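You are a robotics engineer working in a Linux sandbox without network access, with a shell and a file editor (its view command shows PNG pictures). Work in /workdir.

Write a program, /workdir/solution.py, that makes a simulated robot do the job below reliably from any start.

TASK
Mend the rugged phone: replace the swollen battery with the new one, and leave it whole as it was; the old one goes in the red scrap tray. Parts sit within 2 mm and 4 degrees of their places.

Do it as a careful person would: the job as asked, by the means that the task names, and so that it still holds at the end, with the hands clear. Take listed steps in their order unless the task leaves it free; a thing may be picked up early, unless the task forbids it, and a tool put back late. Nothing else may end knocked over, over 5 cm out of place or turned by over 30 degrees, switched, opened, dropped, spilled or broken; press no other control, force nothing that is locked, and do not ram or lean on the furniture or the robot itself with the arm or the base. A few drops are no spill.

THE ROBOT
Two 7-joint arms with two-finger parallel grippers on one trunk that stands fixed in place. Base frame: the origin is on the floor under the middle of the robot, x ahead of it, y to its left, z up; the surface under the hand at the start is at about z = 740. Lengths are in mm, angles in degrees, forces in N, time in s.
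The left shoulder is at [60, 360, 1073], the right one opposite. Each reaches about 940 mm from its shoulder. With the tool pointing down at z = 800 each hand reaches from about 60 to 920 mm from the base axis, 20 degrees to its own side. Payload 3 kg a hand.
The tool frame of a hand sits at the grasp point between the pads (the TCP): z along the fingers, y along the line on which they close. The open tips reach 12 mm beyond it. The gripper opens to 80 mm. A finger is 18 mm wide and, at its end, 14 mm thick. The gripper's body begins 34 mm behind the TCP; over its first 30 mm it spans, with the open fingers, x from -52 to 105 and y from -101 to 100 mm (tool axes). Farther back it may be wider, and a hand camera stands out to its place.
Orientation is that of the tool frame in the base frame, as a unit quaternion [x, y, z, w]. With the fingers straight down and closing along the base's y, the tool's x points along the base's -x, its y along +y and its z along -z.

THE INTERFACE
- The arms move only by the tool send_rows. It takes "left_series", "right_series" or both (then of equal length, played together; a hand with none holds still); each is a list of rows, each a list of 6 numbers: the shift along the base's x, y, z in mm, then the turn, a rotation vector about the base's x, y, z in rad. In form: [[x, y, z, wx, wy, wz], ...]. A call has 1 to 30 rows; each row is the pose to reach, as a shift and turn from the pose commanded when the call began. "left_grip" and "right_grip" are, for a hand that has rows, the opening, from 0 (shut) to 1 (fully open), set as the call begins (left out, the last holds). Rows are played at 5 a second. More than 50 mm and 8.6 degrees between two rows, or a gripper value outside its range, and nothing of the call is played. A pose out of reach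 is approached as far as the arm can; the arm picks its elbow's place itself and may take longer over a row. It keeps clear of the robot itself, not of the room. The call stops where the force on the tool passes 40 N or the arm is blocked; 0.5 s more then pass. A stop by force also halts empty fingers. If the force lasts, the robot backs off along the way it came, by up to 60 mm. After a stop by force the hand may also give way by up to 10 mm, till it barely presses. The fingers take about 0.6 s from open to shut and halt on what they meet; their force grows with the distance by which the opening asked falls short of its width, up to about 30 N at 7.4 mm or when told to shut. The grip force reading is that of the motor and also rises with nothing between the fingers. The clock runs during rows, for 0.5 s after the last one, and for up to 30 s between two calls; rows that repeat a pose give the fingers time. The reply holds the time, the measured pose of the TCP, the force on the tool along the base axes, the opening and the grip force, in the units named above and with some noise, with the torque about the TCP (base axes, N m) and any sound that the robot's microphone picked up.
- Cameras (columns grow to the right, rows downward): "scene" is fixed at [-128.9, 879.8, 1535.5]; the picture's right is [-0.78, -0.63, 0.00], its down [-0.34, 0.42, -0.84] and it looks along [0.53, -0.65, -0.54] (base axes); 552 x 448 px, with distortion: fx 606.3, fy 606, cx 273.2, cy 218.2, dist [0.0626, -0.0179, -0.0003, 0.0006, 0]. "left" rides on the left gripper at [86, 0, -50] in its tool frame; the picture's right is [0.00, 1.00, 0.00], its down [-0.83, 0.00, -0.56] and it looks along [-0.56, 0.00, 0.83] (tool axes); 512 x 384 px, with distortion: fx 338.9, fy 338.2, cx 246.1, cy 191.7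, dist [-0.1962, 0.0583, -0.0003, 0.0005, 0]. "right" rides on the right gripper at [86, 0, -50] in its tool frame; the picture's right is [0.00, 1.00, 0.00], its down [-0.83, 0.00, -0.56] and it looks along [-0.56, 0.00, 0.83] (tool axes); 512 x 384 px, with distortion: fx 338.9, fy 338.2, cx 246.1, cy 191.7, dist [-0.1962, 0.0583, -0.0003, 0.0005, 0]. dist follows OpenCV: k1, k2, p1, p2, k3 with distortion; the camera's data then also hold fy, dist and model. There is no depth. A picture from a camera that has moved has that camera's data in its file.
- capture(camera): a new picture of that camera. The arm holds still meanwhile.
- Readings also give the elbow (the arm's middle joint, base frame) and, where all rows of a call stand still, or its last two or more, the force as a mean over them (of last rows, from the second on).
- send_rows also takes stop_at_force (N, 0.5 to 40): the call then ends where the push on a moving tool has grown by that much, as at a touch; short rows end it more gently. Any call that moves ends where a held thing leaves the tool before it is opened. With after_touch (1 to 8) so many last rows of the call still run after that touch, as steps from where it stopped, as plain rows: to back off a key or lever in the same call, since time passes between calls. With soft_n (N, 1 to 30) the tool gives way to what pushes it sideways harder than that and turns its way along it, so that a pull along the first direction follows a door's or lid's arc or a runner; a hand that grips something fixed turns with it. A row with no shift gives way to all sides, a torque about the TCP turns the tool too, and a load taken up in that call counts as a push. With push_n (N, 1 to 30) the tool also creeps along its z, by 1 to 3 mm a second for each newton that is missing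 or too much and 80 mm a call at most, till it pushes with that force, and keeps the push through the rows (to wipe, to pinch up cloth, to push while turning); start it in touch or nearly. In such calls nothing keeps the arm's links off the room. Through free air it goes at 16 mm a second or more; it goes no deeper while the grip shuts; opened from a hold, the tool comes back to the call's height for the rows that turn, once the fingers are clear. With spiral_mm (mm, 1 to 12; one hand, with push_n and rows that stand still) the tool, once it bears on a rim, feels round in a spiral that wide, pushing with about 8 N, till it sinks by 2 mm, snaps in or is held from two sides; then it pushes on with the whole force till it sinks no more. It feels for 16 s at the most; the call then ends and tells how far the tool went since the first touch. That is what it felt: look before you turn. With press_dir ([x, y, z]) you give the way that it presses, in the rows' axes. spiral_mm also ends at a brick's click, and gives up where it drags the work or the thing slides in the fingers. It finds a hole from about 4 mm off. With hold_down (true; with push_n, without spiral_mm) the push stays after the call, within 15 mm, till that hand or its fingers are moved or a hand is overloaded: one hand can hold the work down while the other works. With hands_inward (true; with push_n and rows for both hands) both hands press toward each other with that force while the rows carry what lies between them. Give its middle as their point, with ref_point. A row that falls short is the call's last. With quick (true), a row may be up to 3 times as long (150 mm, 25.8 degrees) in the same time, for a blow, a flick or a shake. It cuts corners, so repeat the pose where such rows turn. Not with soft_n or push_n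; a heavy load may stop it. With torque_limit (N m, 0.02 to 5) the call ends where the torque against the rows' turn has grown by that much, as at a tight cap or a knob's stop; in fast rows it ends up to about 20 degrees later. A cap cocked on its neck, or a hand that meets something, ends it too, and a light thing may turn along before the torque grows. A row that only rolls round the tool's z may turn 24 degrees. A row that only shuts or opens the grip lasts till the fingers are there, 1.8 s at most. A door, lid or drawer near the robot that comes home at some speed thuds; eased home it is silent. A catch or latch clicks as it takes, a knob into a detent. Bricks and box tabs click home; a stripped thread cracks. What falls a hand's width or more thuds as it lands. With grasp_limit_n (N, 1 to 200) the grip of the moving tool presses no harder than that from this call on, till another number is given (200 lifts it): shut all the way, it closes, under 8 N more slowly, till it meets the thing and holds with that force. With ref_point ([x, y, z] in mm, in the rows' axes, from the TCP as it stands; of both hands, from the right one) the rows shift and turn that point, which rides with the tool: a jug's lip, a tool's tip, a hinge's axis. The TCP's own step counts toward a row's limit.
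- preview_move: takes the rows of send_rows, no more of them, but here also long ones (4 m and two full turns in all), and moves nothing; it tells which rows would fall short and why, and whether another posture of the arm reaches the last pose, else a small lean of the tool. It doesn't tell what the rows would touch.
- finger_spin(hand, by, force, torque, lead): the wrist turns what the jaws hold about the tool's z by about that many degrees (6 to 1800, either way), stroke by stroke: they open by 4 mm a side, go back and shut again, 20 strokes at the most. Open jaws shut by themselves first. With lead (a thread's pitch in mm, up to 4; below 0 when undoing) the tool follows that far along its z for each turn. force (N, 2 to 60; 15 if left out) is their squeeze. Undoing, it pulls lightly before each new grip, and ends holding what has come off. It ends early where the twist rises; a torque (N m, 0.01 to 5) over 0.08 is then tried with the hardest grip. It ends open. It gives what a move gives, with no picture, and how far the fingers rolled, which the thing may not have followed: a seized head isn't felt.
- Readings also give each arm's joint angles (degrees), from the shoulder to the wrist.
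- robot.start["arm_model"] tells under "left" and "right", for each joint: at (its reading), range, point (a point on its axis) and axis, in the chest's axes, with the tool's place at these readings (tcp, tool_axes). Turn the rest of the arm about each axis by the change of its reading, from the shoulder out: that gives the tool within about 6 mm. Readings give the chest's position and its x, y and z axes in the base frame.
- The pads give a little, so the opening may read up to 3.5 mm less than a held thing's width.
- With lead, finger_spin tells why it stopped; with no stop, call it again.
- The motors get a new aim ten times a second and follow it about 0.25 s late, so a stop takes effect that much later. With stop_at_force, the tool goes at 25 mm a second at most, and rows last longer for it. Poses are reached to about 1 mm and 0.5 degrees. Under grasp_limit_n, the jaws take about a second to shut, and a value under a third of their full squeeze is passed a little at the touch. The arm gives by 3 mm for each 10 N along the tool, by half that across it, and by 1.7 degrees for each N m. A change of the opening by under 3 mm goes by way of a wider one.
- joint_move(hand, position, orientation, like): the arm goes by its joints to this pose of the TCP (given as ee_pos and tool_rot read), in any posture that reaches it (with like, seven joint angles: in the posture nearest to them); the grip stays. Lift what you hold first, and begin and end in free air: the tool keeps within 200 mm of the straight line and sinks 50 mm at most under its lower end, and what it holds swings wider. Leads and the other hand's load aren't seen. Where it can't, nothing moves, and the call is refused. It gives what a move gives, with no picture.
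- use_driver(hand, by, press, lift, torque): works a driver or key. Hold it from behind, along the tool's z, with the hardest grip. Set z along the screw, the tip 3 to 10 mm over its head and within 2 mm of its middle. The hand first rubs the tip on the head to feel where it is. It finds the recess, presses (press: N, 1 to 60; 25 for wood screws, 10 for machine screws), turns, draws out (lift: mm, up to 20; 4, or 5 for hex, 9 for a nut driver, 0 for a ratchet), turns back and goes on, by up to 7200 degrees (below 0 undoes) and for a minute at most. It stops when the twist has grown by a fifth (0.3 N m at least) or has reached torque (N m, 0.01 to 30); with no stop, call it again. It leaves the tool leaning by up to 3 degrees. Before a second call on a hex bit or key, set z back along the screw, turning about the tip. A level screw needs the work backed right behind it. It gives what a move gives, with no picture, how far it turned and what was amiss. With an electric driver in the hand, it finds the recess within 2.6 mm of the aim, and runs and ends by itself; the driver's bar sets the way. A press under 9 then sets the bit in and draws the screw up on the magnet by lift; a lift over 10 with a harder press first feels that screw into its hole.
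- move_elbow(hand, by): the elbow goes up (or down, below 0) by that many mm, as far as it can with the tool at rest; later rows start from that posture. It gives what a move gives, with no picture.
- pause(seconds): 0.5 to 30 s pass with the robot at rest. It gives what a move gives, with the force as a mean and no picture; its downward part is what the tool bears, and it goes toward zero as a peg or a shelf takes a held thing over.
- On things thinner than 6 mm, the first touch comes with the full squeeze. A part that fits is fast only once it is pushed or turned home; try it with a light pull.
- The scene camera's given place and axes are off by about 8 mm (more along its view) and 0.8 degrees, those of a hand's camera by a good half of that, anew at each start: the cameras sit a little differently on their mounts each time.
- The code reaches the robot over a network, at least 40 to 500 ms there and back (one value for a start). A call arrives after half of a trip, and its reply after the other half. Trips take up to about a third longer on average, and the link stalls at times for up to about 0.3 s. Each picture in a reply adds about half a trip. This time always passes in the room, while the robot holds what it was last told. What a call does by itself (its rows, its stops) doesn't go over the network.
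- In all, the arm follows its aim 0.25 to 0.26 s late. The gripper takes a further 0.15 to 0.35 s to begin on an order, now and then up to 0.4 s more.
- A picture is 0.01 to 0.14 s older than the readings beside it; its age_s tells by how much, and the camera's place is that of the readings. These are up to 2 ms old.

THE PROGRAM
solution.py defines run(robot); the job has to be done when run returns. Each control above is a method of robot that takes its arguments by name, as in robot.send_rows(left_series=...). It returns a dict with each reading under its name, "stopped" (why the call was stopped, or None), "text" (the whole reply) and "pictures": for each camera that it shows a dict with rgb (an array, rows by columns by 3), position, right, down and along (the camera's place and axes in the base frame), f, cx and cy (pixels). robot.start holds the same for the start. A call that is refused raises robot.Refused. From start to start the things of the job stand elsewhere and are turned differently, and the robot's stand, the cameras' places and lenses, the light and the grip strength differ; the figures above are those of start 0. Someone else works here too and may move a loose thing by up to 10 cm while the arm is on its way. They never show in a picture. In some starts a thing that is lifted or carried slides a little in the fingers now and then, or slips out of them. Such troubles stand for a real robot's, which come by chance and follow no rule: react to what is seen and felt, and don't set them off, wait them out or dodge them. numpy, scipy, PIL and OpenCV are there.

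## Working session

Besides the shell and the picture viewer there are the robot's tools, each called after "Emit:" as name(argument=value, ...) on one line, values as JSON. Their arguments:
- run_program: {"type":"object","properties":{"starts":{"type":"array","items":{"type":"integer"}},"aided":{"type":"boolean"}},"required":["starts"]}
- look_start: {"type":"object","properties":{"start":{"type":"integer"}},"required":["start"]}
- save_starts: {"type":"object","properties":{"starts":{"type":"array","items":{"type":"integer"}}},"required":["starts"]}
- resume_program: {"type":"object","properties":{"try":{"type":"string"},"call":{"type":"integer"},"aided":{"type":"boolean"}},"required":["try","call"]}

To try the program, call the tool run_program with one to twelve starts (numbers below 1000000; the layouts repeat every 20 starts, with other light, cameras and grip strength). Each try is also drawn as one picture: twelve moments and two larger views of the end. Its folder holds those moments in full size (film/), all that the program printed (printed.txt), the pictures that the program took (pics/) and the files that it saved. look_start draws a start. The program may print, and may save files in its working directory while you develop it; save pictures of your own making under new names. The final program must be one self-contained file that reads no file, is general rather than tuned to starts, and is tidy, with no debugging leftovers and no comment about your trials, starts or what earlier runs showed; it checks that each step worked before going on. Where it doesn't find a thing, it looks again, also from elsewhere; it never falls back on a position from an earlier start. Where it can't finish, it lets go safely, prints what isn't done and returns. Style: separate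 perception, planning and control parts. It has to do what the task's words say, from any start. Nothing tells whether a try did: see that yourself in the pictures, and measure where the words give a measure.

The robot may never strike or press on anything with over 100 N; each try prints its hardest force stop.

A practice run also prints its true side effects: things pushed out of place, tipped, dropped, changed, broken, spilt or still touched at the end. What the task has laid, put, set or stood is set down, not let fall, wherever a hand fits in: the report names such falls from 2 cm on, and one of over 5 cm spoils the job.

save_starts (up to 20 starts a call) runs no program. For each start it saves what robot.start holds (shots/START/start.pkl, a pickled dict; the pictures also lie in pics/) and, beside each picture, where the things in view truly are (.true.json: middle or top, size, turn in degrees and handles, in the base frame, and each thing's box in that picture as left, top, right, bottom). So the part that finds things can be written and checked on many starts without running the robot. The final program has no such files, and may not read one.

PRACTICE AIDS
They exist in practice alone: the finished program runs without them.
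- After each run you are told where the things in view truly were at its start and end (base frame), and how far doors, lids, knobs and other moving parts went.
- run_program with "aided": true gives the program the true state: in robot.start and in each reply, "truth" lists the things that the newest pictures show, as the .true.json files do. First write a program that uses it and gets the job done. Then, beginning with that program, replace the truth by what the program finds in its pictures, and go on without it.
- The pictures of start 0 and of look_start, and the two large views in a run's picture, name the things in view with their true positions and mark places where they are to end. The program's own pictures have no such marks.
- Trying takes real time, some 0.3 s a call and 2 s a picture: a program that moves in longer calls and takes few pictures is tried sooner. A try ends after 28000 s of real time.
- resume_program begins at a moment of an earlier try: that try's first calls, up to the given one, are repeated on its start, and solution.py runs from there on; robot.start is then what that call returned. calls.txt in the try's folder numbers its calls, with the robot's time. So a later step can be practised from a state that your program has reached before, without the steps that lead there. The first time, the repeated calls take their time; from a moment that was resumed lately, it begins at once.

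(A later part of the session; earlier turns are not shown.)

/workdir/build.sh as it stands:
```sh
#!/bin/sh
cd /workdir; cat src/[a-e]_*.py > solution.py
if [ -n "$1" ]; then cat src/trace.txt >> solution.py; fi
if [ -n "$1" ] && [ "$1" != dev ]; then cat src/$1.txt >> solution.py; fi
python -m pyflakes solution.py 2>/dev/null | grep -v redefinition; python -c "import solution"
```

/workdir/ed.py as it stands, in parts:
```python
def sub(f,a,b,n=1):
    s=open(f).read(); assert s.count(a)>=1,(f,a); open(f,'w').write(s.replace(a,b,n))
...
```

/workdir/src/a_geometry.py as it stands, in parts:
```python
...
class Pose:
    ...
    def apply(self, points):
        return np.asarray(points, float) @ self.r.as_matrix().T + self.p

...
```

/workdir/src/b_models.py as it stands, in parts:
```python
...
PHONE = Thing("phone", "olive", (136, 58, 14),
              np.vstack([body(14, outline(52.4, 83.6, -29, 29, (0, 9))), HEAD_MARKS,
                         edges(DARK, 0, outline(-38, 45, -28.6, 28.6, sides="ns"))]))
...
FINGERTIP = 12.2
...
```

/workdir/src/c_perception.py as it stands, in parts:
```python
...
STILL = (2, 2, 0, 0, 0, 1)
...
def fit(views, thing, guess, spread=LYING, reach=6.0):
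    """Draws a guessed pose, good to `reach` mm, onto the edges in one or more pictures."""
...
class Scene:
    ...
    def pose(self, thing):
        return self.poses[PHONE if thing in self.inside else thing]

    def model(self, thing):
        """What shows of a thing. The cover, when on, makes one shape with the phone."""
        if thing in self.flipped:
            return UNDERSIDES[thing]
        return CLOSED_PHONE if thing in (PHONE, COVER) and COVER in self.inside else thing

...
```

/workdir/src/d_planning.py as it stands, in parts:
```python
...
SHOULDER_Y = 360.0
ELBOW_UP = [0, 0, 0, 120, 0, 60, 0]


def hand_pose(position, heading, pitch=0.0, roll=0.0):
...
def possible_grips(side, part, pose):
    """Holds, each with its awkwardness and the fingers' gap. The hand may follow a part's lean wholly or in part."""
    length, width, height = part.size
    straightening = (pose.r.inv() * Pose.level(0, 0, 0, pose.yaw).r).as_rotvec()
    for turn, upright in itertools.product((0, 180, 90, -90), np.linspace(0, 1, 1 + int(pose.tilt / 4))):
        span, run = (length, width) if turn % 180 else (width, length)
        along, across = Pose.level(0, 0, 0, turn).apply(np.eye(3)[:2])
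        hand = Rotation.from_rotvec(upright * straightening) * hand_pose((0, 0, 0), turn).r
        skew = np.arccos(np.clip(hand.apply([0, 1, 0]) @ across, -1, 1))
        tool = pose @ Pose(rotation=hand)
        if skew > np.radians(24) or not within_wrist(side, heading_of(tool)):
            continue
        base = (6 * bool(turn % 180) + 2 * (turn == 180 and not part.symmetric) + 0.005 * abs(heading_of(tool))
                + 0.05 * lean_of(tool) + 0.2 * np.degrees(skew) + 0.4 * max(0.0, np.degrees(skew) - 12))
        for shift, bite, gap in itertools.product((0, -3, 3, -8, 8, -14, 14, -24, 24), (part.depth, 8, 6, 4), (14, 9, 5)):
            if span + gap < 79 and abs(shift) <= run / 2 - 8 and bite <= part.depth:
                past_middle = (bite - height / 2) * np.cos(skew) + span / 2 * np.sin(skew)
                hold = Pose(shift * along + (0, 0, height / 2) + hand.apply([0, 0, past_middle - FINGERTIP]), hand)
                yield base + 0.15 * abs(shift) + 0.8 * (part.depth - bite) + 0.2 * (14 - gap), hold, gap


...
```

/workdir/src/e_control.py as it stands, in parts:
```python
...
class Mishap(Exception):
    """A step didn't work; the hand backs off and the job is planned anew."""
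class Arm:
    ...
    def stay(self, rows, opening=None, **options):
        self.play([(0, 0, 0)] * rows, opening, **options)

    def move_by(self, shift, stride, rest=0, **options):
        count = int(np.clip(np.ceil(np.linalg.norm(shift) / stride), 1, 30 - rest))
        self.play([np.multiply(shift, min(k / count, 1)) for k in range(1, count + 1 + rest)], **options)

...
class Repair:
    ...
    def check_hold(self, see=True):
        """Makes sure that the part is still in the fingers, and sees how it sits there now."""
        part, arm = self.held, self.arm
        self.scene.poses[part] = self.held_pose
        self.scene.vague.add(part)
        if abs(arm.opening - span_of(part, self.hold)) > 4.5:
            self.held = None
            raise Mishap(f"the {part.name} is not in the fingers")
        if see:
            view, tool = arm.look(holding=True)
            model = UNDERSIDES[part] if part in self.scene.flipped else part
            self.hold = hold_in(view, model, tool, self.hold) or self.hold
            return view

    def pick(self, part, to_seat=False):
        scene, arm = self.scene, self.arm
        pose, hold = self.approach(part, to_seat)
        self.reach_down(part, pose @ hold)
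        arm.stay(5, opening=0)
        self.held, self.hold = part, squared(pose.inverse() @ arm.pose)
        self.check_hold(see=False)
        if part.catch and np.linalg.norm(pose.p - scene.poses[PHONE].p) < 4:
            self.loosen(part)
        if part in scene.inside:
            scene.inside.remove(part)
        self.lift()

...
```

```bash
cd /workdir && cat src/c_perception.py
```

```text
# ---------------------------------------------------------------- perception

# Hue's middle and half width in degrees, and the least saturation.
PAINTS = {"olive": (76, 38, 0.11), "green": (146, 28, 0.22), "orange": (22, 12, 0.6), "red": (358, 14, 0.4),
          "blue": (208, 18, 0.33)}


def given_camera(picture):
    axes = np.array([picture["right"], picture["down"], picture["along"]], float).T
    return Pose(picture["position"], Rotation.from_matrix(axes))


class View:
    """One picture with its camera. `mount` corrects the camera's given place; `hidden` are solids before it."""

    def __init__(self, picture, mount=np.zeros(6), hidden=()):
        self.picture = picture
        self.rgb = picture["rgb"].astype(np.float32) / 255
        self.hsv = cv2.cvtColor(cv2.GaussianBlur(self.rgb, (0, 0), 1.0), cv2.COLOR_RGB2HSV)
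        self.given = given_camera(picture)
        self.focal = np.array([picture["f"], picture.get("fy", picture["f"])], float)
        self._paints = {}
        self.hidden = hidden
        self.remount(mount)

    def remount(self, mount):
        self.camera = self.given.nudged(mount)
        self.hide(self.hidden)

    def hide(self, solids):
        self.hidden = solids
        self.clear = np.zeros(self.rgb.shape[:2], np.float32)
        self.clear[2:-2, 2:-2] = 1
        for solid in solids:
            cv2.fillConvexPoly(self.clear, cv2.convexHull(self.project(solid).astype(np.int32)), 0)

    def project(self, points, camera=None):
        camera = camera or self.camera
        local = (np.asarray(points, float) - camera.p) @ camera.r.as_matrix()
        depth = np.maximum(local[..., 2], 1.0)
        x, y = local[..., 0] / depth, local[..., 1] / depth
        k1, k2, p1, p2, k3 = self.picture.get("dist", np.zeros(5))
        r2 = np.minimum(x * x + y * y, 2.0)
        radial = 1 + r2 * (k1 + r2 * (k2 + r2 * k3))
        bent = np.stack([x * radial + 2 * p1 * x * y + p2 * (r2 + 2 * x * x),
                         y * radial + 2 * p2 * x * y + p1 * (r2 + 2 * y * y)], -1)
        return np.clip(bent * self.focal + (self.picture["cx"], self.picture["cy"]), -5000, 5000)

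    def paint(self, name):
        """How much each pixel is of that colour, from 0 to 1."""
        if name not in self._paints:
            hue, saturation, value = cv2.split(self.hsv)
            if name == "pale":
                warm = ramp(abs(wrapped(hue - 32)), 26, 18) * ramp(saturation, 0.62, 0.52)
                share = np.maximum(warm, ramp(saturation, 0.16, 0.08)) * ramp(value, 0.24, 0.32)
            else:
                middle, width, least = PAINTS[name]
                share = (ramp(abs(wrapped(hue - middle)), width + 3, width - 3)
                         * ramp(saturation, least - 0.04, least + 0.04) * ramp(value, 0.04, 0.09))
            self._paints[name] = share.astype(np.float32)
        return self._paints[name]

    @staticmethod
    def sample(layer, pixels):
        pixels = pixels.astype(np.float32)
        return cv2.remap(layer, pixels[..., 0], pixels[..., 1], cv2.INTER_LINEAR)

    def pixels_per_mm(self, point):
        return self.focal[0] / np.linalg.norm(point - self.camera.p)


@dataclass
class Matches:
    """Model edges in sight, and how far across its course (pixels, outward) the picture shows each."""
    edges: np.ndarray
    pixels: np.ndarray
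    normals: np.ndarray
    offsets: np.ndarray
    found: np.ndarray

    def misfit(self, view, pose, camera=None):
        gap = view.project(pose.apply(self.edges[self.found, :3]), camera) - self.pixels[self.found]
        return np.sum(gap * self.normals[self.found], 1) - self.offsets[self.found]


def edges_in_sight(view, model, pose):
    """The edges that the camera sees, their pixels and outward normals, and whether a side face adjoins."""
    model = model.copy()
    points, foot = model[:, :3], model[:, 5] == FOOT
    inward = np.c_[model[:, 3:5], np.zeros(len(points))]
    side_seen = np.sum((pose.inverse().apply(view.camera.p) - points) * inward, 1) < 0
    points[side_seen & (model[:, 5] == TOP), 2] -= CHAMFER
    pixels = view.project(pose.apply(points))
    along = view.project(pose.apply(points + 0.2 * np.cross(inward, [0, 0, 1]))) - pixels
    inside = view.project(pose.apply(points + 0.2 * np.where(foot[:, None], [0, 0, 1], inward))) - pixels
    normals = unit(along[:, ::-1] * (1, -1))
    normals *= np.where(np.sum(normals * inside, 1) > 0, -1, 1)[:, None]
    clear = view.sample(view.clear, np.stack([pixels - 4 * normals, pixels + 4 * normals])).min(0) > 0.99
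    keep = (side_seen | ~foot) & clear
    return model[keep], pixels[keep], normals[keep], side_seen[keep]


def profiles(view, layer, pixels, normals, steps):
    """A layer's values across each edge, averaged over a short stretch along it."""
    track = pixels[:, None] + steps[None, :, None] * normals[:, None]
    beside = 1.2 * normals[:, None, ::-1] * (1, -1)
    return sum(view.sample(layer, track + k * beside) for k in (-1, 0, 1)) / 3


def best_peaks(score, steps, least):
    """Each row's highest peak, near ones preferred: its place between the steps, and whether there is one."""
    peak = (score[:, 1:-1] >= score[:, :-2]) & (score[:, 1:-1] >= score[:, 2:]) & (score[:, 1:-1] > least)
    peak &= (score[:, :-2] != 0) & (score[:, 2:] != 0)
    best = np.argmax(score[:, 1:-1] * peak * np.exp(-0.5 * (steps[1:-1] / steps[-1]) ** 2), 1)
    rows = np.arange(len(score))
    before, at, after = (score[rows, best + k] for k in range(3))
    between = np.clip(0.5 * (before - after) / np.minimum(before - 2 * at + after, -1e-6), -0.5, 0.5)
    return steps[best + 1] + between * (steps[1] - steps[0]), peak[rows, best]


def match_paint(view, thing, pose, reach):
    """Where the thing's colour ends, within `reach` pixels of its top rim. On a side face it may end anywhere."""
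    seen, pixels, normals, side_seen = edges_in_sight(view, thing.edges[thing.edges[:, 5] == TOP], pose)
    if len(seen) == 0:
        return Matches(seen, pixels, normals, np.zeros(0), np.zeros(0, bool))
    side = np.sum((view.project(pose.apply(seen[:, :3] * (1, 1, 0))) - pixels) * normals, 1) * side_seen
    flank = 5
    steps = np.arange(-int(reach) - 1 - flank, int(reach) + 2 + flank, dtype=float)
    paint = profiles(view, view.paint(thing.paint), pixels, normals, steps)
    clear = profiles(view, view.clear, pixels, normals, steps) > 0.99
    drop = cv2.filter2D(paint, -1, np.sign(np.arange(flank, -flank - 1, -1))[None] / flank)
    score = drop[:, flank:-flank] * (clear[:, :-2 * flank] & clear[:, 2 * flank:])
    offsets, found = best_peaks(score, steps[flank:-flank], 0.3)
    on_side = (offsets > 0) & (offsets < side)
    return Matches(seen, pixels, normals, offsets - side * (offsets > 0), found & ~on_side)


def match_slopes(view, thing, pose, reach):
    """Where the picture changes most steeply, within `reach` pixels of each rim and mark.

    At a rim the thing's colour has to end too; pale tells less, since metal and labels share it."""
    seen, pixels, normals, side_seen = edges_in_sight(view, thing.edges, pose)
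    if len(seen) == 0:
        return Matches(seen, pixels, normals, np.zeros(0), np.zeros(0, bool))
    flank, kinds = 5, seen[:, 5:]
    half = int(2 * reach) + 1 + flank
    steps = np.arange(-half, half + 1) / 2
    paint = profiles(view, view.paint(thing.paint), pixels, normals, steps)
    clear = profiles(view, view.clear, pixels, normals, steps) > 0.99
    shade = profiles(view, view.rgb, pixels, normals, steps)
    shade /= shade.mean((1, 2), keepdims=True) + 0.15
    slope = shade[:, flank - 2:-flank - 2] - shade[:, flank + 2:-flank + 2]
    inner, outer = paint[:, :-2 * flank], paint[:, 2 * flank:]
    crease = (kinds == TOP) & side_seen[:, None]
    telling = 0.8 if thing.paint == "pale" else 1.0
    rim = np.linalg.norm(slope, axis=2) * ramp(inner - telling * outer * ~crease, 0.1, 0.35)
    score = np.select([kinds == LIGHT, kinds == DARK], [0.58 * slope.sum(2), -0.58 * slope.sum(2)], rim)
    offsets, found = best_peaks(score * (clear[:, :-2 * flank] & clear[:, 2 * flank:]), steps[flank:-flank], 0.04)
    return Matches(seen, pixels, normals, offsets, found)


def robust_solve(misfit, start, spread, scale):
    """Gauss-Newton on misfit(x), blind to outliers beyond a few `scale`; x is held to 0 within `spread`."""
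    x = np.array(start, float)
    free = np.flatnonzero(spread)
    errors = misfit(x)
    jacobian = np.stack([(misfit(x + 0.01 * np.eye(len(x))[k]) - errors) / 0.01 for k in free], 1)
    prior = np.asarray(spread, float)[free] ** -2
    change = np.zeros(len(free))
    for widening in (4, 2, 1, 1, 1):
        rest = errors + jacobian @ change
        weights = 1 / (1 + (rest / (scale * widening)) ** 2) ** 2 / (3 * scale) ** 2
        change = -np.linalg.solve(jacobian.T @ (weights[:, None] * jacobian) + np.diag(prior),
                                  jacobian.T @ (weights * errors) + prior * x[free])
    x[free] += change
    return x


@dataclass
class Sighting:
    """A fitted pose, and the share of the model's edges that the pictures confirm there."""
    pose: Pose
    quality: float


# How far a pose may differ from its guess: x, y, z in mm and turns about them in degrees; 0 is fixed.
LYING = (20, 20, 0, 0, 0, 20)
LOOSE = (20, 20, 20, 15, 15, 20)
SQUARE = (2, 2, 2, 0, 0, 1)
STILL = (2, 2, 0, 0, 0, 1)
LEANS = [(sign * roll, pitch) for sign in (-1, 1) for roll, pitch in ((20, 0), (38, 0), (58, 0), (25, 15), (25, -15))]
LEANS += [(0, pitch) for pitch in (-30, -15, 15, 30)]


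def fit(views, thing, guess, spread=LYING, reach=6.0):
    """Draws a guessed pose, good to `reach` mm, onto the edges in one or more pictures."""
    step = np.zeros(6)
    stages = [(match_paint, mm) for mm in (reach, reach, reach / 2, reach / 2) if mm > 2]
    stages += [(match_slopes, min(mm, reach)) for mm in (2.4, 1.5, 1.0, 0.6)]
    for match, mm in stages:
        pose = guess.nudged(step)
        spans = [max(mm * view.pixels_per_mm(pose.p), 2.0) for view in views]
        matches = [match(view, thing, pose, span) for view, span in zip(views, spans)]
        if sum(m.found.sum() for m in matches) < 8:
            return Sighting(pose, 0.0)
        step = robust_solve(lambda x: np.concatenate([m.misfit(view, guess.nudged(x))
                                                      for view, m in zip(views, matches)]),
                            step, spread, 0.3 * np.mean(spans))
    return judged(views, thing, guess.nudged(step))


def judged(views, thing, pose):
    agrees = []
    for view in views:
        span = max(0.4 * view.pixels_per_mm(pose.p), 1.0)
        matches = match_slopes(view, thing, pose, 2 * span)
        agrees += list(matches.found & (abs(matches.offsets) < span))
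    return Sighting(pose, sum(agrees) / max(len(agrees), 40))


def best_fit(views, thing, guess, spread=LYING):
    """Like fit, from several starts: rims, side faces and ribs run alike and can be taken for one another."""
    best = fit(views, thing, guess, spread, reach=2.0)
    for x, y, reach in ((0, 0, 7), (-4, 0, 2), (4, 0, 2), (-7, 0, 5), (7, 0, 5), (0, -5, 2), (0, 5, 2)):
        if best.quality > 0.93:
            break
        other = fit(views, thing, guess.nudged([x, y, 0, 0, 0, 0]), spread, reach)
        if other.quality > best.quality + 0.02:
            best = other
    return best


def level_grid(centre, radius, cell):
    ticks = np.arange(-radius, radius + cell / 2, cell)
    return np.stack([*np.meshgrid(ticks, ticks), np.zeros((len(ticks),) * 2)], -1) + centre


def correlate(layer, kernel):
    return cv2.filter2D(layer, -1, kernel, borderType=cv2.BORDER_CONSTANT)


def best_places(grid, yaws, scores, count, least, apart):
    """The level poses with the highest scores, of which there is a map over the grid for each yaw."""
    score, turn = np.max(scores, 0), np.argmax(scores, 0)
    for _ in range(count):
        at = np.unravel_index(np.argmax(score), score.shape)
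        if score[at] > least:
            yield Pose.level(*grid[at], yaws[turn[at]])
        score[np.linalg.norm(grid - grid[at], axis=2) < apart] = 0


def likely_poses(view, thing, centre, radius, count=3):
    """Level poses round `centre` where a patch of the thing's colour has its size and shape."""
    top = thing.edges[thing.edges[:, 5] == TOP]
    middle, half = (top[:, 0].max() + top[:, 0].min()) / 2, np.ptp(top[:, :2], axis=0) / 2
    cell = max(2.5, half.min() / 14)
    grid = level_grid(centre, radius, cell)
    pixels = view.project(grid + (0, 0, thing.size[2] / 2))
    layer = (view.sample(view.paint(thing.paint), pixels) - 0.3) * view.sample(view.clear, pixels)
    x, y, _ = level_grid(0, np.ceil(np.hypot(*half) / cell) + 4, 1).transpose(2, 0, 1)
    yaws, scores = np.arange(-90, 90, 7.5), []
    for angle in np.radians(yaws):
        beyond = np.maximum(abs(x * np.cos(angle) + y * np.sin(angle)) - half[0] / cell,
                            abs(y * np.cos(angle) - x * np.sin(angle)) - half[1] / cell)
        inside, ring = ramp(beyond, 0.4, -0.4), ramp(beyond, 0.4, 1.2) * ramp(beyond, 3.6, 2.8)
        scores.append(correlate(layer, inside / inside.sum() - ring / ring.sum()))
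    return [place @ flip @ Pose((-middle, 0, 0)) for place in best_places(grid, yaws, scores, count, 0.25, half.max())
            for flip in [Pose()] + [HALF_TURN] * (not thing.symmetric)]


def marked_poses(view, part, centre, radius):
    """Level poses round `centre` where the picture shows the marks on a part's top, whatever lies about it."""
    marks = part.edges[part.edges[:, 5] > FOOT]
    if len(marks) == 0:
        return []
    grid = level_grid(centre, radius, 1)
    pixels = view.project(grid + (0, 0, part.size[2]))
    shade = cv2.GaussianBlur(np.log(view.sample(view.rgb.mean(2), pixels) + 0.05), (0, 0), 0.9)
    slopes = np.array(np.gradient(shade)[::-1])
    slopes *= view.sample(view.clear, pixels) / (np.linalg.norm(slopes, axis=0) + 0.04)
    brighter = np.c_[marks[:, 3:5], np.zeros(len(marks))] * np.where(marks[:, 5:] == LIGHT, 1, -1) / len(marks)
    span, yaws, scores = int(np.linalg.norm(marks[:, :2], axis=1).max()) + 2, np.arange(-180, 180, 5), []
    for turn in Rotation.from_euler("z", yaws[:, None], degrees=True):
        x, y, _ = np.round(turn.apply(marks[:, :3])).astype(int).T + span
        kernel = np.zeros((2 * span + 1, 2 * span + 1, 3))
        np.add.at(kernel, (y, x), turn.apply(brighter))
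        scores.append(sum(correlate(slopes[axis], kernel[..., axis]) for axis in (0, 1)))
    return list(best_places(grid, yaws, scores, 2, 0.2, 20))


def leaning_poses(view, thing, level):
    """Poses that fill the same spot of the picture as a level one, but lean with one edge raised."""
    length, width, height = thing.size
    middle = level.apply([0, 0, height / 2])
    ray = middle - view.camera.p
    for roll, pitch in LEANS:
        rise = (width * np.sin(np.radians(abs(roll))) + length * np.sin(np.radians(abs(pitch)))) / 2
        yield (Pose(middle + ray * rise / ray[2], level.r * Rotation.from_euler("xy", [roll, pitch], degrees=True))
               @ Pose((0, 0, -height / 2)))


def best_sighting(view, thing, guesses, spread=LYING, plausible=lambda pose: True, reach=7.0):
    """The best of the fits from these guesses: the likeliest are refined for as long as they gain."""
    best = Sighting(Pose(), 0.0)
    firsts = [fit([view], thing, guess, spread, reach) for guess in guesses]
    for sighting in sorted((first for first in firsts if plausible(first.pose)), key=lambda s: -s.quality)[:5]:
        for _ in range(4):
            before, sighting = sighting, best_fit([view], thing, sighting.pose, spread)
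            if sighting.quality < before.quality + 0.03:
                break
        if sighting.quality > best.quality and plausible(sighting.pose):
            best = sighting
        if best.quality > 0.93:
            break
    return best


def calibrate(views, thing, guess):
    """The hand camera's mount error and the thing's pose, from pictures of it taken from several sides."""
    matches = []
    for view in views:
        alone = fit([view], thing, guess, (20, 20, 10, 1, 1, 3), reach=14)
        matches.append(match_slopes(view, thing, alone.pose, 2.0))
    spread = (8, 8, 8, 1, 1, 1, 30, 30, 3, 0, 0, 10)
    x = np.zeros(12)
    for scale in (12, 3, 1, 0.7, 0.7):
        x = robust_solve(lambda v: np.concatenate([m.misfit(view, guess.nudged(v[6:]), view.given.nudged(v[:6]))
                                                   for view, m in zip(views, matches)]), x, spread, scale)
        if scale <= 1:
            for view in views:
                view.remount(x[:6])
            matches = [match_slopes(view, thing, guess.nudged(x[6:]), 2.0) for view in views]
    return x[:6], judged(views, thing, guess.nudged(x[6:]))


def finger_solids(tool, opening):
    """Corners of solids that enclose the two fingers, for a tool pose and an opening."""
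    solids = []
    for side in (-1, 1):
        tip = [(x, side * (opening / 2 + y), z) for x in (-11, 11) for y in (-2.5, 17) for z in (-12, 14)]
        root = [(x, side * (opening / 2 + y), z) for x in (-14, 14) for y, z in
                ((4, -12), (16, 0), (14, -34), (40, -34))]
        solids += [tool.apply(tip), tool.apply(root)]
    return solids


def marks_seen(view, part, pose):
    """Whether the marks on a part's top show in a near picture; they don't when it lies upside down."""
    return judged([view], replace(part, edges=part.edges[part.edges[:, 5] > FOOT]), pose).quality > 0.45


class Scene:
    """What is known of the workplace: where each thing was last seen, and which parts sit in the phone.

    The pose of a part in `flipped` is that of its box as it lies, with z up. That of a thing in `vague`
    is a guess or comes from afar."""

    def __init__(self):
        self.poses = {}
        self.inside = [OLD_BATTERY, LID, COVER]
        self.flipped, self.vague = set(), set()
        self.decoys = []
        self.first_overview = self.rests = None

    @property
    def mat(self):
        return self.poses[PHONE].p[2] - DECK_OVER_MAT

    @property
    def loose(self):
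        return [part for part in PARTS if part not in self.inside]

    def pose(self, thing):
        return self.poses[PHONE if thing in self.inside else thing]

    def model(self, thing):
        """What shows of a thing. The cover, when on, makes one shape with the phone."""
        if thing in self.flipped:
            return UNDERSIDES[thing]
        return CLOSED_PHONE if thing in (PHONE, COVER) and COVER in self.inside else thing

    def ground(self):
        return [(Pose.level(*self.poses[BOARD].p[:2], self.mat, self.poses[BOARD].yaw), GROUND_BLOCKS)]

    def obstacles(self, apart_from):
        """The solids of all else that stands on the board."""
        things = [thing for thing in (PHONE, TRAY, *PARTS) if thing in (*self.inside, *self.poses)]
        rests = [(self.rests, RESTS_BLOCKS)] if self.rests else []
        return [(self.pose(thing), blocks_of(thing)) for thing in things if thing is not apart_from] + rests

    def on_board(self, point, margin=0.0):
        return np.all(abs(self.poses[BOARD].inverse().apply(point)[:2]) < np.divide(BOARD.size[:2], 2) + margin)

    def plausible(self, view, thing, pose):
        """A loose part is on or by the board, and neither floats nor sinks into the board or the phone."""
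        if not self.on_board(pose.p, 70) or any(other is thing and np.linalg.norm((pose.p - place)[:2]) < 15
                                                for other, place in self.decoys):
            return False
        if thing not in self.loose:
            return True
        points, doubt = pose.apply(underside_of(thing)), 2 + 4 / view.pixels_per_mm(pose.p)
        solids = self.ground() + self.obstacles(thing)
        return (pose.tilt < 75 and clearance(points, self.ground() + [(self.poses[PHONE], PHONE_BLOCKS)]) > -doubt
                and clearance(points, solids) < doubt + RESTS_OVER_MAT * (self.rests is None))

    def guesses(self, view, thing, model, centre, radius):
        """Ever wider guesses, with how far off they may be: where it was, lying round `centre`, leaning there."""
        if thing in (*self.inside, *self.poses):
            yield [self.pose(thing)], 7
        if thing not in self.loose:
            height = self.mat if thing is TRAY else self.poses[PHONE].p[2]
            yield likely_poses(view, model, np.r_[centre[:2], height], radius), 7
            return
        yield [pose for level in (2, DECK_OVER_MAT + 3)
               for pose in marked_poses(view, model, np.r_[centre[:2], self.mat + level], min(radius, 200))], 2
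        spots = likely_poses(view, model, np.r_[centre[:2], self.mat + 3], radius)
        yield spots + [self.poses[PHONE]], 7
        yield [pose for spot in spots for pose in leaning_poses(view, model, spot)], 7

    def seek(self, view, thing, model, centre, radius, sure):
        """The best sighting of a thing round `centre`; the search ends at one that is as good as `sure`."""
        best = Sighting(Pose(), 0.0)
        for guesses, reach in self.guesses(view, thing, model, centre, radius):
            found = best_sighting(view, model, guesses, LOOSE if thing in self.loose else LYING,
                                  lambda pose: self.plausible(view, thing, pose), reach)
            best = max(best, found, key=lambda sighting: sighting.quality)
            if best.quality > sure:
                break
        return best

    def survey(self, view, things):
        """Notes roughly where these things are in a picture from afar; returns those that it doesn't show."""
        missing = []
        for thing in things:
            model = self.model(thing)
            if thing in self.poses.keys() - self.vague and fit([view], model, self.poses[thing], STILL, 2).quality > 0.6:
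                continue
            sighting = self.seek(view, thing, model, self.poses[BOARD].p, 300, sure=0.75)
            if sighting.quality < 0.5:
                missing.append(thing)
            else:
                self.poses[thing] = sighting.pose
                self.vague.add(thing)
        return missing

    def examine(self, view, thing):
        """The thing's exact pose from a near picture, or None if that doesn't show it."""
        loose = thing in self.loose
        if loose:
            sighting = self.either_way_up(view, thing)
        else:
            sighting = self.seek(view, thing, self.model(thing), self.pose(thing).p, 130, sure=0.8)
        if sighting.quality < (0.7 if loose else 0.55):
            self.vague.add(thing)
            return None
        return self.note(view, thing, sighting)

    def confirm(self, first, second, thing):
        """The thing's pose from two near pictures, or None if the second doesn't show it in the same place."""
        known, model = self.pose(thing), self.model(thing)
        spread = LOOSE if thing in self.loose else LYING
        again = best_fit([second], model, known, spread)
        if again.quality < 0.55 or np.abs(known.step_to(again.pose)).max() > 3 + 0.05 * known.tilt:
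            return None
        return self.note(second, thing, fit([first, second], model, again.pose, spread, reach=1.5))

    def note(self, view, thing, sighting):
        model = self.model(thing)
        pose = self.settled(view, model, sighting) if thing in self.loose else sighting.pose
        self.poses[PHONE if model is CLOSED_PHONE else thing] = pose
        self.vague.discard(thing)
        return pose

    def either_way_up(self, view, part):
        """The best sighting of a loose part; notes whether it lies upside down."""
        upright = self.seek(view, part, part, self.pose(part).p, 130, sure=0.85)
        if upright.quality < 0.7 or not marks_seen(view, part, upright.pose):
            bare = self.seek(view, part, UNDERSIDES[part], self.pose(part).p, 130, sure=0.85)
            upright = best_sighting(view, part, [bare.pose, bare.pose @ HALF_TURN], LOOSE)
            if upright.quality < 0.7 or not marks_seen(view, part, upright.pose):
                if bare.quality < 0.75:
                    return Sighting(bare.pose, 0.0)
                self.flipped.add(part)
                return bare
        self.flipped.discard(part)
        return upright

    def settled(self, view, thing, sighting):
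        """Lays a sighting flat on the nearest surface, if the picture agrees as well with that."""
        pose = sighting.pose
        levels = self.mat + np.array([-BOARD.size[2], 0, TRAY_FLOOR, RESTS_OVER_MAT, DECK_OVER_MAT])
        level = levels[np.argmin(abs(levels - pose.p[2]))]
        if pose.tilt > 5 + 5 / view.pixels_per_mm(pose.p) or abs(level - pose.p[2]) > 4:
            return pose
        ray = pose.p - view.camera.p
        flat = Pose.level(*(pose.p + ray * (level - pose.p[2]) / ray[2]), pose.yaw)
        lying = fit([view], thing, flat, LYING, reach=1.5)
        return lying.pose if lying.quality > sighting.quality - 0.08 else pose

    def bare_mat(self, points):
        """Whether these points showed as plain mat before the work began."""
        view = self.first_overview
        return view.sample(view.paint("blue"), view.project(points)[None]).mean() > 0.97


def hold_in(view, part, tool, expected):
    """The tool's pose in the frame of the part that it holds, or None if the picture doesn't show that part.

    A part mostly sits as before or has slid along the fingers; that it has swung takes better evidence."""
    guess, best = tool @ expected.inverse(), Sighting(Pose(), 0.0)
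    for slide in (0, 2.5, 5, 7.5, -2.5, -5):
        if best.quality < 0.85:
            square = fit([view], part, guess.shifted(*tool.r.apply([0, 0, slide])), SQUARE, reach=2.0)
            best = square if square.quality > best.quality + 0.03 else best
    if best.quality < 0.75:
        axis = abs(np.round(expected.r.apply([0, 1, 0])))
        swung = [tool @ Pose((0, 0, FINGERTIP / 2), Rotation.from_euler("y", lean, degrees=True))
                 @ Pose((0, 0, slide - FINGERTIP / 2)) @ expected.inverse()
                 for slide in (0, 4) for lean in (0, 8, -8, 18, -18)]
        other = best_sighting(view, part, swung, np.r_[6 - 4 * axis, 0.7 + 7 * axis])
        if other.quality > max(best.quality + 0.15, 0.65):
            best = other
    return best.pose.inverse() @ tool if best.quality > 0.45 else None


def sits_home(part, phone, view):
    """Whether the picture shows the part flat and true in its seat."""
    sighting = best_fit([view], part, phone, (4, 4, 2, 2, 2, 4))
    lying = fit([view], part, sighting.pose, (4, 4, 0, 0, 0, 4), reach=1.0)
    x, y, z, roll, pitch, yaw = phone.step_to(lying.pose)
    return sighting.quality > 0.6 and np.hypot(x, y) < 1.9 and abs(z) < 2 and np.hypot(roll, pitch) < 2 and abs(yaw) < 3
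```

```bash
cd /workdir && cat src/trace.txt src/inject.txt; cat ed.py; cat lg.sh; ls runs | tail -15
```

```text
# ---- development trace
import inspect as _inspect, pickle as _pickle, time as _time, traceback as _tb
_LOG=[]; _SHOTS=[]; _EV=[]
def _f(a,n=1): return '['+' '.join(f'{x:.{n}f}' for x in np.ravel(a))+']'
def _where(): return '/'.join(f.function for f in reversed(_inspect.stack(0)) if f.function in vars(Repair) and f.function not in ('work','check_hold','approach','lay_aside','overviews'))
def _ps(p): return 'None' if p is None else f'{_f(p.p)} yaw {p.yaw:.1f} tilt {p.tilt:.1f}'
_play,_look,_examine,_hold_in,_sits,_survey,_next,_grip,_cal=Arm.play,Arm.look,Scene.examine,hold_in,sits_home,Scene.survey,next_step,plan_grip,calibrate
def _p(self,rows,opening=None,**o):
    _play(self,rows,opening,**o); r=self.reading; h=self.side
    ex=[x[:70] for x in r['text'].split('\n') if not x.startswith(('time_s','left','right','chest'))]
    e=(self.pose.r*DOWN.inv()).as_euler('xyz',degrees=True)
    if 'spiral_mm' in o: _EV.append('spiral')
    if h=='right' and r['right_elbow'][1]<-430: _EV.append(f"ELBOW {r['right_elbow'][1]}")
    if 'leant' in r['text']: _EV.append('LEANT')
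    _LOG.append(f"{r['time_s']:.1f} {_where()} {o or ''} d={_f(rows[-1][:3])} -> {_f(self.pose.p)} {_f(e)} F{_f(r.get(h+'_mean force',r[h+'_force']))} w={self.opening} c={self.catches} {ex or ''}")
def _l(self,holding=False):
    if (400<_time.process_time() or len(_SHOTS)>130) and 'CPU CAP' not in _EV: _EV.append('CPU CAP'); raise KeyError('cap')
    v,t=_look(self,holding); pic=dict(v.picture); pic['rgb']=cv2.imencode('.png',pic['rgb'])[1]
    _SHOTS.append(dict(tag=_where(),pic=pic,mount=self.mount,holding=holding,tool=(t.p,t.r.as_quat()),opening=self.opening)); _LOG.append(f'   PIC {len(_SHOTS)-1} {_where()} c={self.catches}'); return v,t
def _e(self,view,thing):
    p=_examine(self,view,thing); _LOG.append(f'   examine {thing.name} {_ps(p)}{" FLIPPED"*(thing in self.flipped)} q={judged([view],self.model(thing),p).quality if p else 0:.2f}'); return p
_confirm=Scene.confirm
def _cf(self,a,b,thing):
    p=_confirm(self,a,b,thing); _LOG.append(f'   confirm {thing.name} {_ps(p)} q={judged([b],self.model(thing),p).quality if p else 0:.2f}')
    if p is None: _EV.append(f'unconfirmed {thing.name[:4]} #{len(_SHOTS)-1}')
    return p
Scene.confirm=_cf
def hold_in(view,part,tool,expected):
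    h=_hold_in(view,part,tool,expected)
    d=None if h is None else (tool@expected.inverse()).step_to(tool@h.inverse())
    if h is None or np.abs(d).max()>2: _EV.append(f'slid {part.name[:4]} {"?" if h is None else _f(d[[0,2,4]])}')
    _LOG.append(f'   hold {part.name} '+('None' if h is None else f'change {_f(d)} part {_ps(tool@h.inverse())} q={judged([view],part,tool@h.inverse()).quality:.2f}')); return h
def sits_home(part,phone,view):
    ok=_sits(part,phone,view); s=best_fit([view],part,phone,(4,4,2,2,2,4)); _LOG.append(f'   sits {part.name} {ok} {_f(phone.step_to(s.pose))} q={s.quality:.2f}'); return ok
def _s(self,view,things):
    m=_survey(self,view,things); _LOG.append('   survey '+'; '.join(f'{t.name} {"MISSING" if t in m else _ps(self.poses[t])}' for t in things)); return m
def next_step(scene):
    s=_next(scene); t=f'STEP {s and (s[0],s[1].name)}'
    if _LOG[-1]!=t: _LOG.append(t)
    return s
def plan_grip(scene,side,part,pose,to_seat=False):
    h,o=_grip(scene,side,part,pose,to_seat)
    if _inspect.stack(0)[1].function=='approach': _LOG.append(f'   grip {part.name} {_f(h.p)} head {heading_of(h):.0f} open {o} lean {lean_of(h):.0f} tool {lean_of(pose@h):.0f} clear {hand_clearance(scene,part,pose,h,o-span_of(part,h)):.1f}')
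    return h,o
_shove=plan_shove
def plan_shove(scene,side,part):
    s=_shove(scene,side,part); _EV.append(f'shove {part.name[:4]} {s and _f(s[1].p-s[0].p,0)} #{len(_SHOTS)-1}'); _LOG.append('   '+_EV[-1]); return s
def calibrate(views,thing,guess):
    m,s=_cal(views,thing,guess); _LOG.append(f'   mount {_f(m,2)} phone {_ps(s.pose)} q={s.quality:.2f}'); return m,s
Arm.play,Arm.look,Scene.examine,Scene.survey=_p,_l,_e,_s
_print=print
def print(t): _LOG.append('PRINT '+t); _EV.append(t.replace(' is not in the fingers.',' lost').replace('Trying again: the ','!').replace('Trying again: ','!').replace('The phone is mended and closed; the swollen battery lies in the scrap tray.','OK'))
_run=run
def run(robot):
    t=_time.process_time()
    try: _run(robot)
    except Exception: _print(_tb.format_exc()[-900:])
    open('log.txt','w').write('\n'.join(_LOG)); _pickle.dump(_SHOTS,open('shots.pkl','wb'))
    _print(' | '.join(_EV),f'cpu {_time.process_time()-t:.0f}')

# ---- development: let go of parts on the way, to practise the recovery
import random as _random
_DROPS=[]; _R=[]; _init=Repair.__init__; _RNG=_random.Random()
def _i(self,robot): _init(self,robot); _R.append(self); _RNG.seed(int(robot.start['left_ee_pos'][0]*10)+SEED)
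Repair.__init__=_i
_pp=Arm.play
def _pi(self,rows,opening=None,**o):
    r=_R[0]; names={f.function for f in _inspect.stack(0)}
    if r.held is not None and self is r.worker and opening is None and 'push_n' not in o and not names&{'loosen','turn_over'} and len(_DROPS)<5 and _DROPS.count(r.held)<2:
        for k in range(1,len(rows)):
            if _RNG.random()<RATE*(1.0 if 'carry' in names else 0.25) and lowest(r.held,r.held_pose)+rows[k-1][2]>r.scene.mat+21:
                _pp(self,rows[:k],**o); _DROPS.append(r.held)
                _EV.append(f'DROP {r.held.name[:4]} #{len(_SHOTS)}'); _LOG.append('   '+_EV[-1])
                _pp(self,[(0,0,0)]*3,span_of(r.held,r.hold)+6); _pp(self,[(0,0,0)]*3,0); return
    _pp(self,rows,opening,**o)
Arm.play=_pi
SEED=0; RATE=0.06
def sub(f,a,b,n=1):
    s=open(f).read(); assert s.count(a)>=1,(f,a); open(f,'w').write(s.replace(a,b,n))
def between(f,a,b,new):
    s=open(f).read(); i=s.index(a); j=s.index(b,i); open(f,'w').write(s[:i]+new+s[j:])
A,B,C,D,E,T='src/a_geometry.py','src/b_models.py','src/c_perception.py','src/d_planning.py','src/e_control.py','src/trace.txt'
#!/bin/sh
# lg.sh RUN FROM TO : compact log between robot times
awk -v a=$2 -v b=$3 '/^[0-9]/{t=$1} t>=a&&t<=b' runs/$1/log.txt | sed -e "s/'stops so far[^']*',\? \?//" -e "s/the force on the tool changed by as[^']*/touch/" -e "s/ (left hand)//;s/ (right hand)//" -e "s/'stop_at_force'/saf/" -e 's/\[\]//' | awk '/^   PIC/{printf "   #%s", $2; next}{print}' | cut -c1-${4:-190}
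026_start55
027_start101
027_start102
027_start103
027_start106
027_start107
027_start108
027_start109
027_start110
028_start106
028_start108
028_start111
028_start112
028_start114
028_start115
```

```bash
cd /workdir && grep -n "DROP\|PRINT" runs/028_start111/log.txt | head -20; n=$(grep -n "w=13.4" runs/028_start111/log.txt | head -1 | cut -d: -f1); sed -n "$((n-8)),$((n+10))p" runs/028_start111/log.txt | cut -c1-220; grep -l "w=1[1-4]\.[0-9] " runs/*/log.txt
```

```text
44:   DROP back #12
47:PRINT Trying again: the back cover is not in the fingers.
80:   DROP seal #18
83:PRINT Trying again: the seal lid is not in the fingers.
144:PRINT Trying again: the seal lid can't be made out.
208:PRINT Trying again: the seal lid can't be made out.
267:PRINT Trying again: the seal lid can't be made out.
107.7 park/pick/loosen  d=[0.0 0.0 2.5] -> [518.5 25.4 785.3] [0.2 0.2 0.7] F[0.5 -0.1 0.7] w=45.4 c=0 
110.3 park/pick/loosen  d=[0.0 0.0 0.0] -> [518.6 25.4 785.3] [0.2 0.2 0.7] F[0.0 -0.0 -0.1] w=45.4 c=0 
111.7 park/pick/lift  d=[0.0 0.0 17.2] -> [516.8 26.1 803.1] [0.1 0.1 0.3] F[-0.1 0.3 0.7] w=45.4 c=0 
   PIC 17 park/pick/lift c=0
   hold seal lid change [0.3 0.1 0.1 -0.0 0.0 -0.2] part [516.9 25.9 788.2] yaw 0.1 tilt 0.2 q=0.98
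113.6 park/carry {'stop_at_force': 4} d=[11.4 -20.2 -0.2] -> [529.3 5.3 802.1] [0.2 0.1 0.3] F[0.3 0.3 -0.6] w=45.7 c=0 
   DROP seal #18
115.2 park/carry  d=[0.0 0.0 0.0] -> [529.3 5.3 802.1] [0.2 0.1 0.3] F[0.1 -0.1 -0.0] w=51.6 c=0 
117.2 park/carry  d=[0.0 0.0 0.0] -> [529.2 5.0 803.1] [0.0 0.0 0.3] F[-0.2 -0.5 1.3] w=13.4 c=0 
PRINT Trying again: the seal lid is not in the fingers.
118.5 put_down_safely/stand_aside  d=[0.0 0.0 60.0] -> [529.9 5.1 862.2] [0.2 0.1 0.3] F[-0.2 -0.2 0.3] w=11.9 c=0 
119.7 put_down_safely/stand_aside  d=[0.0 0.0 78.0] -> [528.6 5.2 942.8] [0.2 0.1 0.3] F[0.2 -0.9 -0.5] w=11.8 c=0 
126.2 survey  d=[-68.6 -429.2 -30.8] -> [481.5 24.5 1099.9] [0.1 20.2 -0.3] F[0.0 -1.1 -0.2] w=79.8 c=0 ['heard: thud']
   PIC 18 survey c=0
   survey scrap tray [451.9 -109.8 749.2] yaw -0.3 tilt 0.0; back cover [554.4 104.7 749.2] yaw -0.3 tilt 0.0; seal lid MISSING; new battery [454.0 145.3 757.2] yaw -0.2 tilt 0.0
133.3 survey  d=[-12.7 108.2 -107.0] -> [464.7 131.2 994.6] [-0.1 19.8 -0.0] F[-0.2 0.5 0.0] w=79.8 c=0 
134.3 survey  d=[4.1 1.5 -1.7] -> [470.4 133.1 991.3] [0.0 19.9 0.0] F[0.3 -0.5 0.3] w=79.8 c=0 
   PIC 19 survey c=0
   survey seal lid MISSING
runs/021_start53/log.txt
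runs/026_start51/log.txt
runs/026_start52/log.txt
runs/028_start111/log.txt
```

```bash
cd /workdir && for r in 021_start53 026_start51 026_start52; do echo == $r; n=$(grep -n "w=1[1-4]\.[0-9] " runs/$r/log.txt | head -1 | cut -d: -f1); sed -n "$((n-4)),$((n+6))p" runs/$r/log.txt | cut -c1-200; done
```

```text
== 021_start53
   hold seal lid change [-0.5 -0.7 -0.1 0.0 -0.0 -0.5] part [514.8 73.0 787.0] yaw 0.1 tilt 0.3 q=0.97
240.5 park  d=[0.1 24.3 -0.1] -> [516.2 97.1 801.0] [0.3 -0.2 0.6] F[-0.3 0.0 0.1] w=45.5 c=0 
   DROP seal 0.15 #33
242.1 park  d=[0.0 0.0 0.0] -> [516.3 97.1 801.1] [0.3 -0.2 0.6] F[0.2 0.1 0.1] w=54.5 c=0 
244.0 park  d=[0.0 0.0 0.0] -> [516.6 98.0 802.5] [0.6 -0.2 0.6] F[0.1 1.3 1.7] w=13.4 c=0 
PRINT Trying again: the seal lid is not in the fingers.
245.4 put_down_safely  d=[0.0 0.0 56.8] -> [516.1 98.1 857.6] [0.3 -0.1 0.6] F[0.8 0.2 -0.7] w=11.0 c=0 
247.7 survey  d=[-35.3 -25.4 240.8] -> [480.6 75.1 1100.0] [-0.3 19.7 0.1] F[0.0 -0.1 -0.7] w=79.9 c=0 
   PIC 33 survey c=0
   survey scrap tray [449.7 -58.3 748.3] yaw -0.1 tilt 0.0; back cover MISSING; seal lid [497.7 126.4 759.5] yaw -4.0 tilt 26.3; new battery [564.0 -19.3 761.6] yaw 1.7 tilt 34.3
265.8 survey  d=[-12.9 107.5 -108.3] -> [470.0 183.5 989.8] [0.1 20.3 -0.2] F[-0.4 0.6 -0.1] w=79.9 c=0 
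== 026_start51
   hold seal lid change [-0.5 0.4 0.2 0.0 -0.0 -0.0] part [517.6 25.4 787.5] yaw 0.8 tilt 0.2 q=0.98
93.9 park  d=[11.5 -20.2 -0.2] -> [528.2 4.9 801.9] [-0.2 0.1 0.8] F[-1.3 0.4 -0.4] w=45.5 c=0 
   DROP seal 0.23 #18
95.3 park  d=[0.0 0.0 0.0] -> [528.8 4.5 801.6] [-0.1 0.1 0.8] F[0.1 0.0 -0.0] w=53.6 c=0 
97.4 park  d=[0.0 0.0 0.0] -> [528.4 4.0 802.8] [-0.5 0.1 0.8] F[-0.5 -0.4 1.7] w=13.1 c=0 
PRINT Trying again: the seal lid is not in the fingers.
98.8 put_down_safely/stand_aside  d=[0.1 0.5 60.0] -> [529.2 6.0 860.4] [-0.1 0.2 0.8] F[0.5 0.3 -0.1] w=12.0 c=0 
100.0 put_down_safely/stand_aside  d=[0.0 0.0 79.4] -> [530.3 7.2 940.9] [-0.1 0.2 0.9] F[0.0 0.0 -0.4] w=12.0 c=0 
106.5 survey  d=[-72.9 -429.7 -30.9] -> [476.3 26.7 1096.5] [-0.0 19.9 -0.1] F[0.4 0.6 -0.9] w=79.6 c=0 ['heard: thud']
   PIC 18 survey c=0
   survey scrap tray [452.8 -109.2 748.8] yaw 0.7 tilt 0.0; back cover [567.6 135.6 748.8] yaw 0.7 tilt 0.0; seal lid MISSING; new battery [454.1 145.8 756.8] yaw 0.4 tilt 0.0
== 026_start52
   hold seal lid change [-0.0 -0.4 1.0 0.0 0.0 -0.1] part [513.7 40.5 787.3] yaw -0.1 tilt 0.1 q=0.98
241.7 fit  d=[-34.8 60.9 -0.9] -> [478.7 102.3 800.1] [0.2 0.1 0.6] F[0.9 0.0 -1.2] w=45.5 c=0 
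   DROP seal 0.72 #44
243.4 fit  d=[0.0 0.0 0.0] -> [478.8 102.2 800.2] [0.2 0.2 0.6] F[0.2 -0.1 0.1] w=54.4 c=0 
245.5 fit  d=[0.0 0.0 0.0] -> [479.0 101.8 801.0] [0.0 0.1 0.5] F[0.0 -1.1 1.4] w=14.6 c=0 
PRINT Trying again: the seal lid is not in the fingers.
247.0 put_down_safely/stand_aside  d=[0.1 0.0 60.0] -> [479.5 102.0 858.2] [0.0 0.2 0.3] F[0.6 0.0 -0.1] w=11.5 c=0 
248.3 put_down_safely/stand_aside  d=[0.0 0.0 80.8] -> [479.7 102.8 940.8] [0.0 0.2 0.3] F[0.1 0.4 0.2] w=11.5 c=0 
255.2 survey  d=[-119.7 -428.8 -32.3] -> [431.6 123.3 1099.0] [0.2 20.0 0.3] F[-0.3 -0.7 1.1] w=79.6 c=0 ['heard: thud']
   PIC 44 survey c=0
   survey scrap tray [400.8 -10.4 748.0] yaw 0.4 tilt 0.0; back cover [510.5 224.2 748.0] yaw 0.1 tilt 0.0; seal lid [551.0 365.5 755.4] yaw -50.9 tilt 6.1; swollen battery [400.9 -10.4 752.0] yaw 0.3
```

```bash
cd /workdir && python - <<'EOF'
from ed import *
sub(E,'''            self.held = None
            raise Mishap(f"the {part.name} is not in the fingers")
''','''            self.held = None
            if 4 < arm.opening < 25:
                self.lay_over()
            raise Mishap(f"the {part.name} is not in the fingers")
''')
sub(E,'''    def pick(self, part, to_seat=False):''','''    def lay_over(self):
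        """Sets down a part that the fingers have caught on edge, and tips it back gently toward the phone."""
        arm = self.arm
        across = arm.pose.r.apply([0, 1, 0]) * (1, 1, 0)
        arm.move_by((0, 0, self.scene.mat + FINGERTIP + 5 - arm.pose.p[2]), 4, stop_at_force=2)
        arm.move_by((0, 0, 1), 0.5, rest=2, opening=arm.opening + 25)
        arm.move_by(across * np.copysign(25, across @ (self.scene.poses[PHONE].p - arm.pose.p)), 3, stop_at_force=3)
        arm.stay(3, opening=50)

    def pick(self, part, to_seat=False):''')
sub(C,'''            model = self.model(thing)
            if thing in self.poses.keys() - self.vague and fit([view], model, self.poses[thing], STILL, 2).quality > 0.6:
                continue
''','''            model, exact = self.model(thing), thing in self.poses.keys() - self.vague
            if exact and fit([view], model, self.poses[thing], STILL, 2).quality > 0.6:
                continue
''')
sub(D,'''        for shift, bite, gap in itertools.product((0, -3, 3, -8, 8, -14, 14, -24, 24), (part.depth, 8, 6, 4), (14, 9, 5)):
''','''        for shift, bite, gap in itertools.product(SHIFTS, (part.depth, 8, 6, 4), (14, 9, 5)):
''')
sub(D,'''ELBOW_UP = [0, 0, 0, 120, 0, 60, 0]
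''','''ELBOW_UP = [0, 0, 0, 120, 0, 60, 0]
SHIFTS = (0, -3, 3, -8, 8, -14, 14, -24, 24)
''')
EOF
./build.sh inject; awk 'length>120{print FILENAME": "FNR}' src/*.py
```

```text
(no output)
```

Emit:
run_program(starts=[111,51], aided=true)

```text
start 111: the program ran to its end; ended at 659 s after 181 calls; force stops 0; side effects: none; picture: runs/029_start111/film.png
truly, at the start (base frame, mm): new battery middle [453.0, 145.0, 762.0], turned -90.0 degrees; phone back cover middle [517.0, 25.0, 771.0], turned -90.0 degrees; scrap red top [451.0, -110.0, 753.0], turned -90.0 degrees; rugged phone middle [533.0, 25.0, 766.0], turned -90.0 degrees; phone repair board middle [523.0, 25.0, 750.0], turned -90.0 degrees; red scrap tray middle [451.0, -110.0, 760.0], turned -90.0 degrees; rugged phone leaflet middle [819.0, 108.0, 873.0], turned -86.0 degrees; red staff t-shirt middle [452.0, 531.0, 782.0]
truly, at the end (base frame, mm): new battery middle [453.0, 145.0, 762.0], turned -90.0 degrees; inner seal lid middle [566.0, -65.0, 755.0], turned -90.0 degrees; phone back cover middle [555.0, 107.0, 756.0], turned -93.0 degrees; swollen battery middle [485.0, 81.0, 767.0], turned -107.0 degrees; scrap red top [451.0, -110.0, 753.0], turned -90.0 degrees
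Traceback (most recent call last):
  File "solution.py", line 1648, in run
    try: _run(robot)
         ~~~~^^^^^^^
  File "solution.py", line 1583, in run
    repair.work()
    ~~~~~~~~~~~^^
  File "solution.py", line 1566, in work
    actions[step[0]](step[1])
    ~~~~~~~~~~~~~~~~^^^^^^^^^
  File "solution.py", line 1231, in inspect
    view = arm.look()[0]
           ~~~~~~~~^^
  File "solution.py", line 1609, in _l
    if (400<_time.process_time() or len(_SHOTS)>130) and 'CPU CAP' not in _EV: _EV.append('CPU CAP'); raise KeyError('cap')
                                                                                                      ^^^^^^^^^^^^^^^^^^^^^
KeyError: 'cap'

DROP back #12 | !back cover lost | DROP seal #18 | !seal lid lost | slid seal ? | DROP swol #29 | !swollen battery lost | DROP swol #36 | !swollen battery lost | !swollen battery can't be made out. | CPU CAP cpu 419

start 51: the program ran to its end; ended at 444 s after 256 calls; force stops 0; side effects: none; picture: runs/029_start51/film.png
truly, at the start (base frame, mm): new battery middle [453.0, 145.0, 762.0], turned -90.0 degrees; phone back cover middle [517.0, 25.0, 771.0], turned -90.0 degrees; scrap red top [451.0, -110.0, 753.0], turned -90.0 degrees; red scrap tray middle [451.0, -110.0, 760.0], turned -90.0 degrees; rugged phone middle [533.0, 25.0, 766.0], turned -90.0 degrees; rugged phone leaflet middle [819.0, 108.0, 873.0], turned -86.0 degrees; phone repair board middle [523.0, 25.0, 750.0], turned -90.0 degrees; red staff t-shirt middle [452.0, 531.0, 782.0]
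truly, at the end (base frame, mm): phone back cover middle [517.0, 26.0, 771.0], turned -90.0 degrees; swollen battery middle [449.0, -112.0, 758.0], turned -90.0 degrees; scrap red top [451.0, -110.0, 753.0], turned -90.0 degrees
DROP back #12 | !back cover lost | DROP new  #30 | !new battery lost | DROP new  #42 | !new battery lost | DROP back #61 | !back cover lost | OK cpu 108
```

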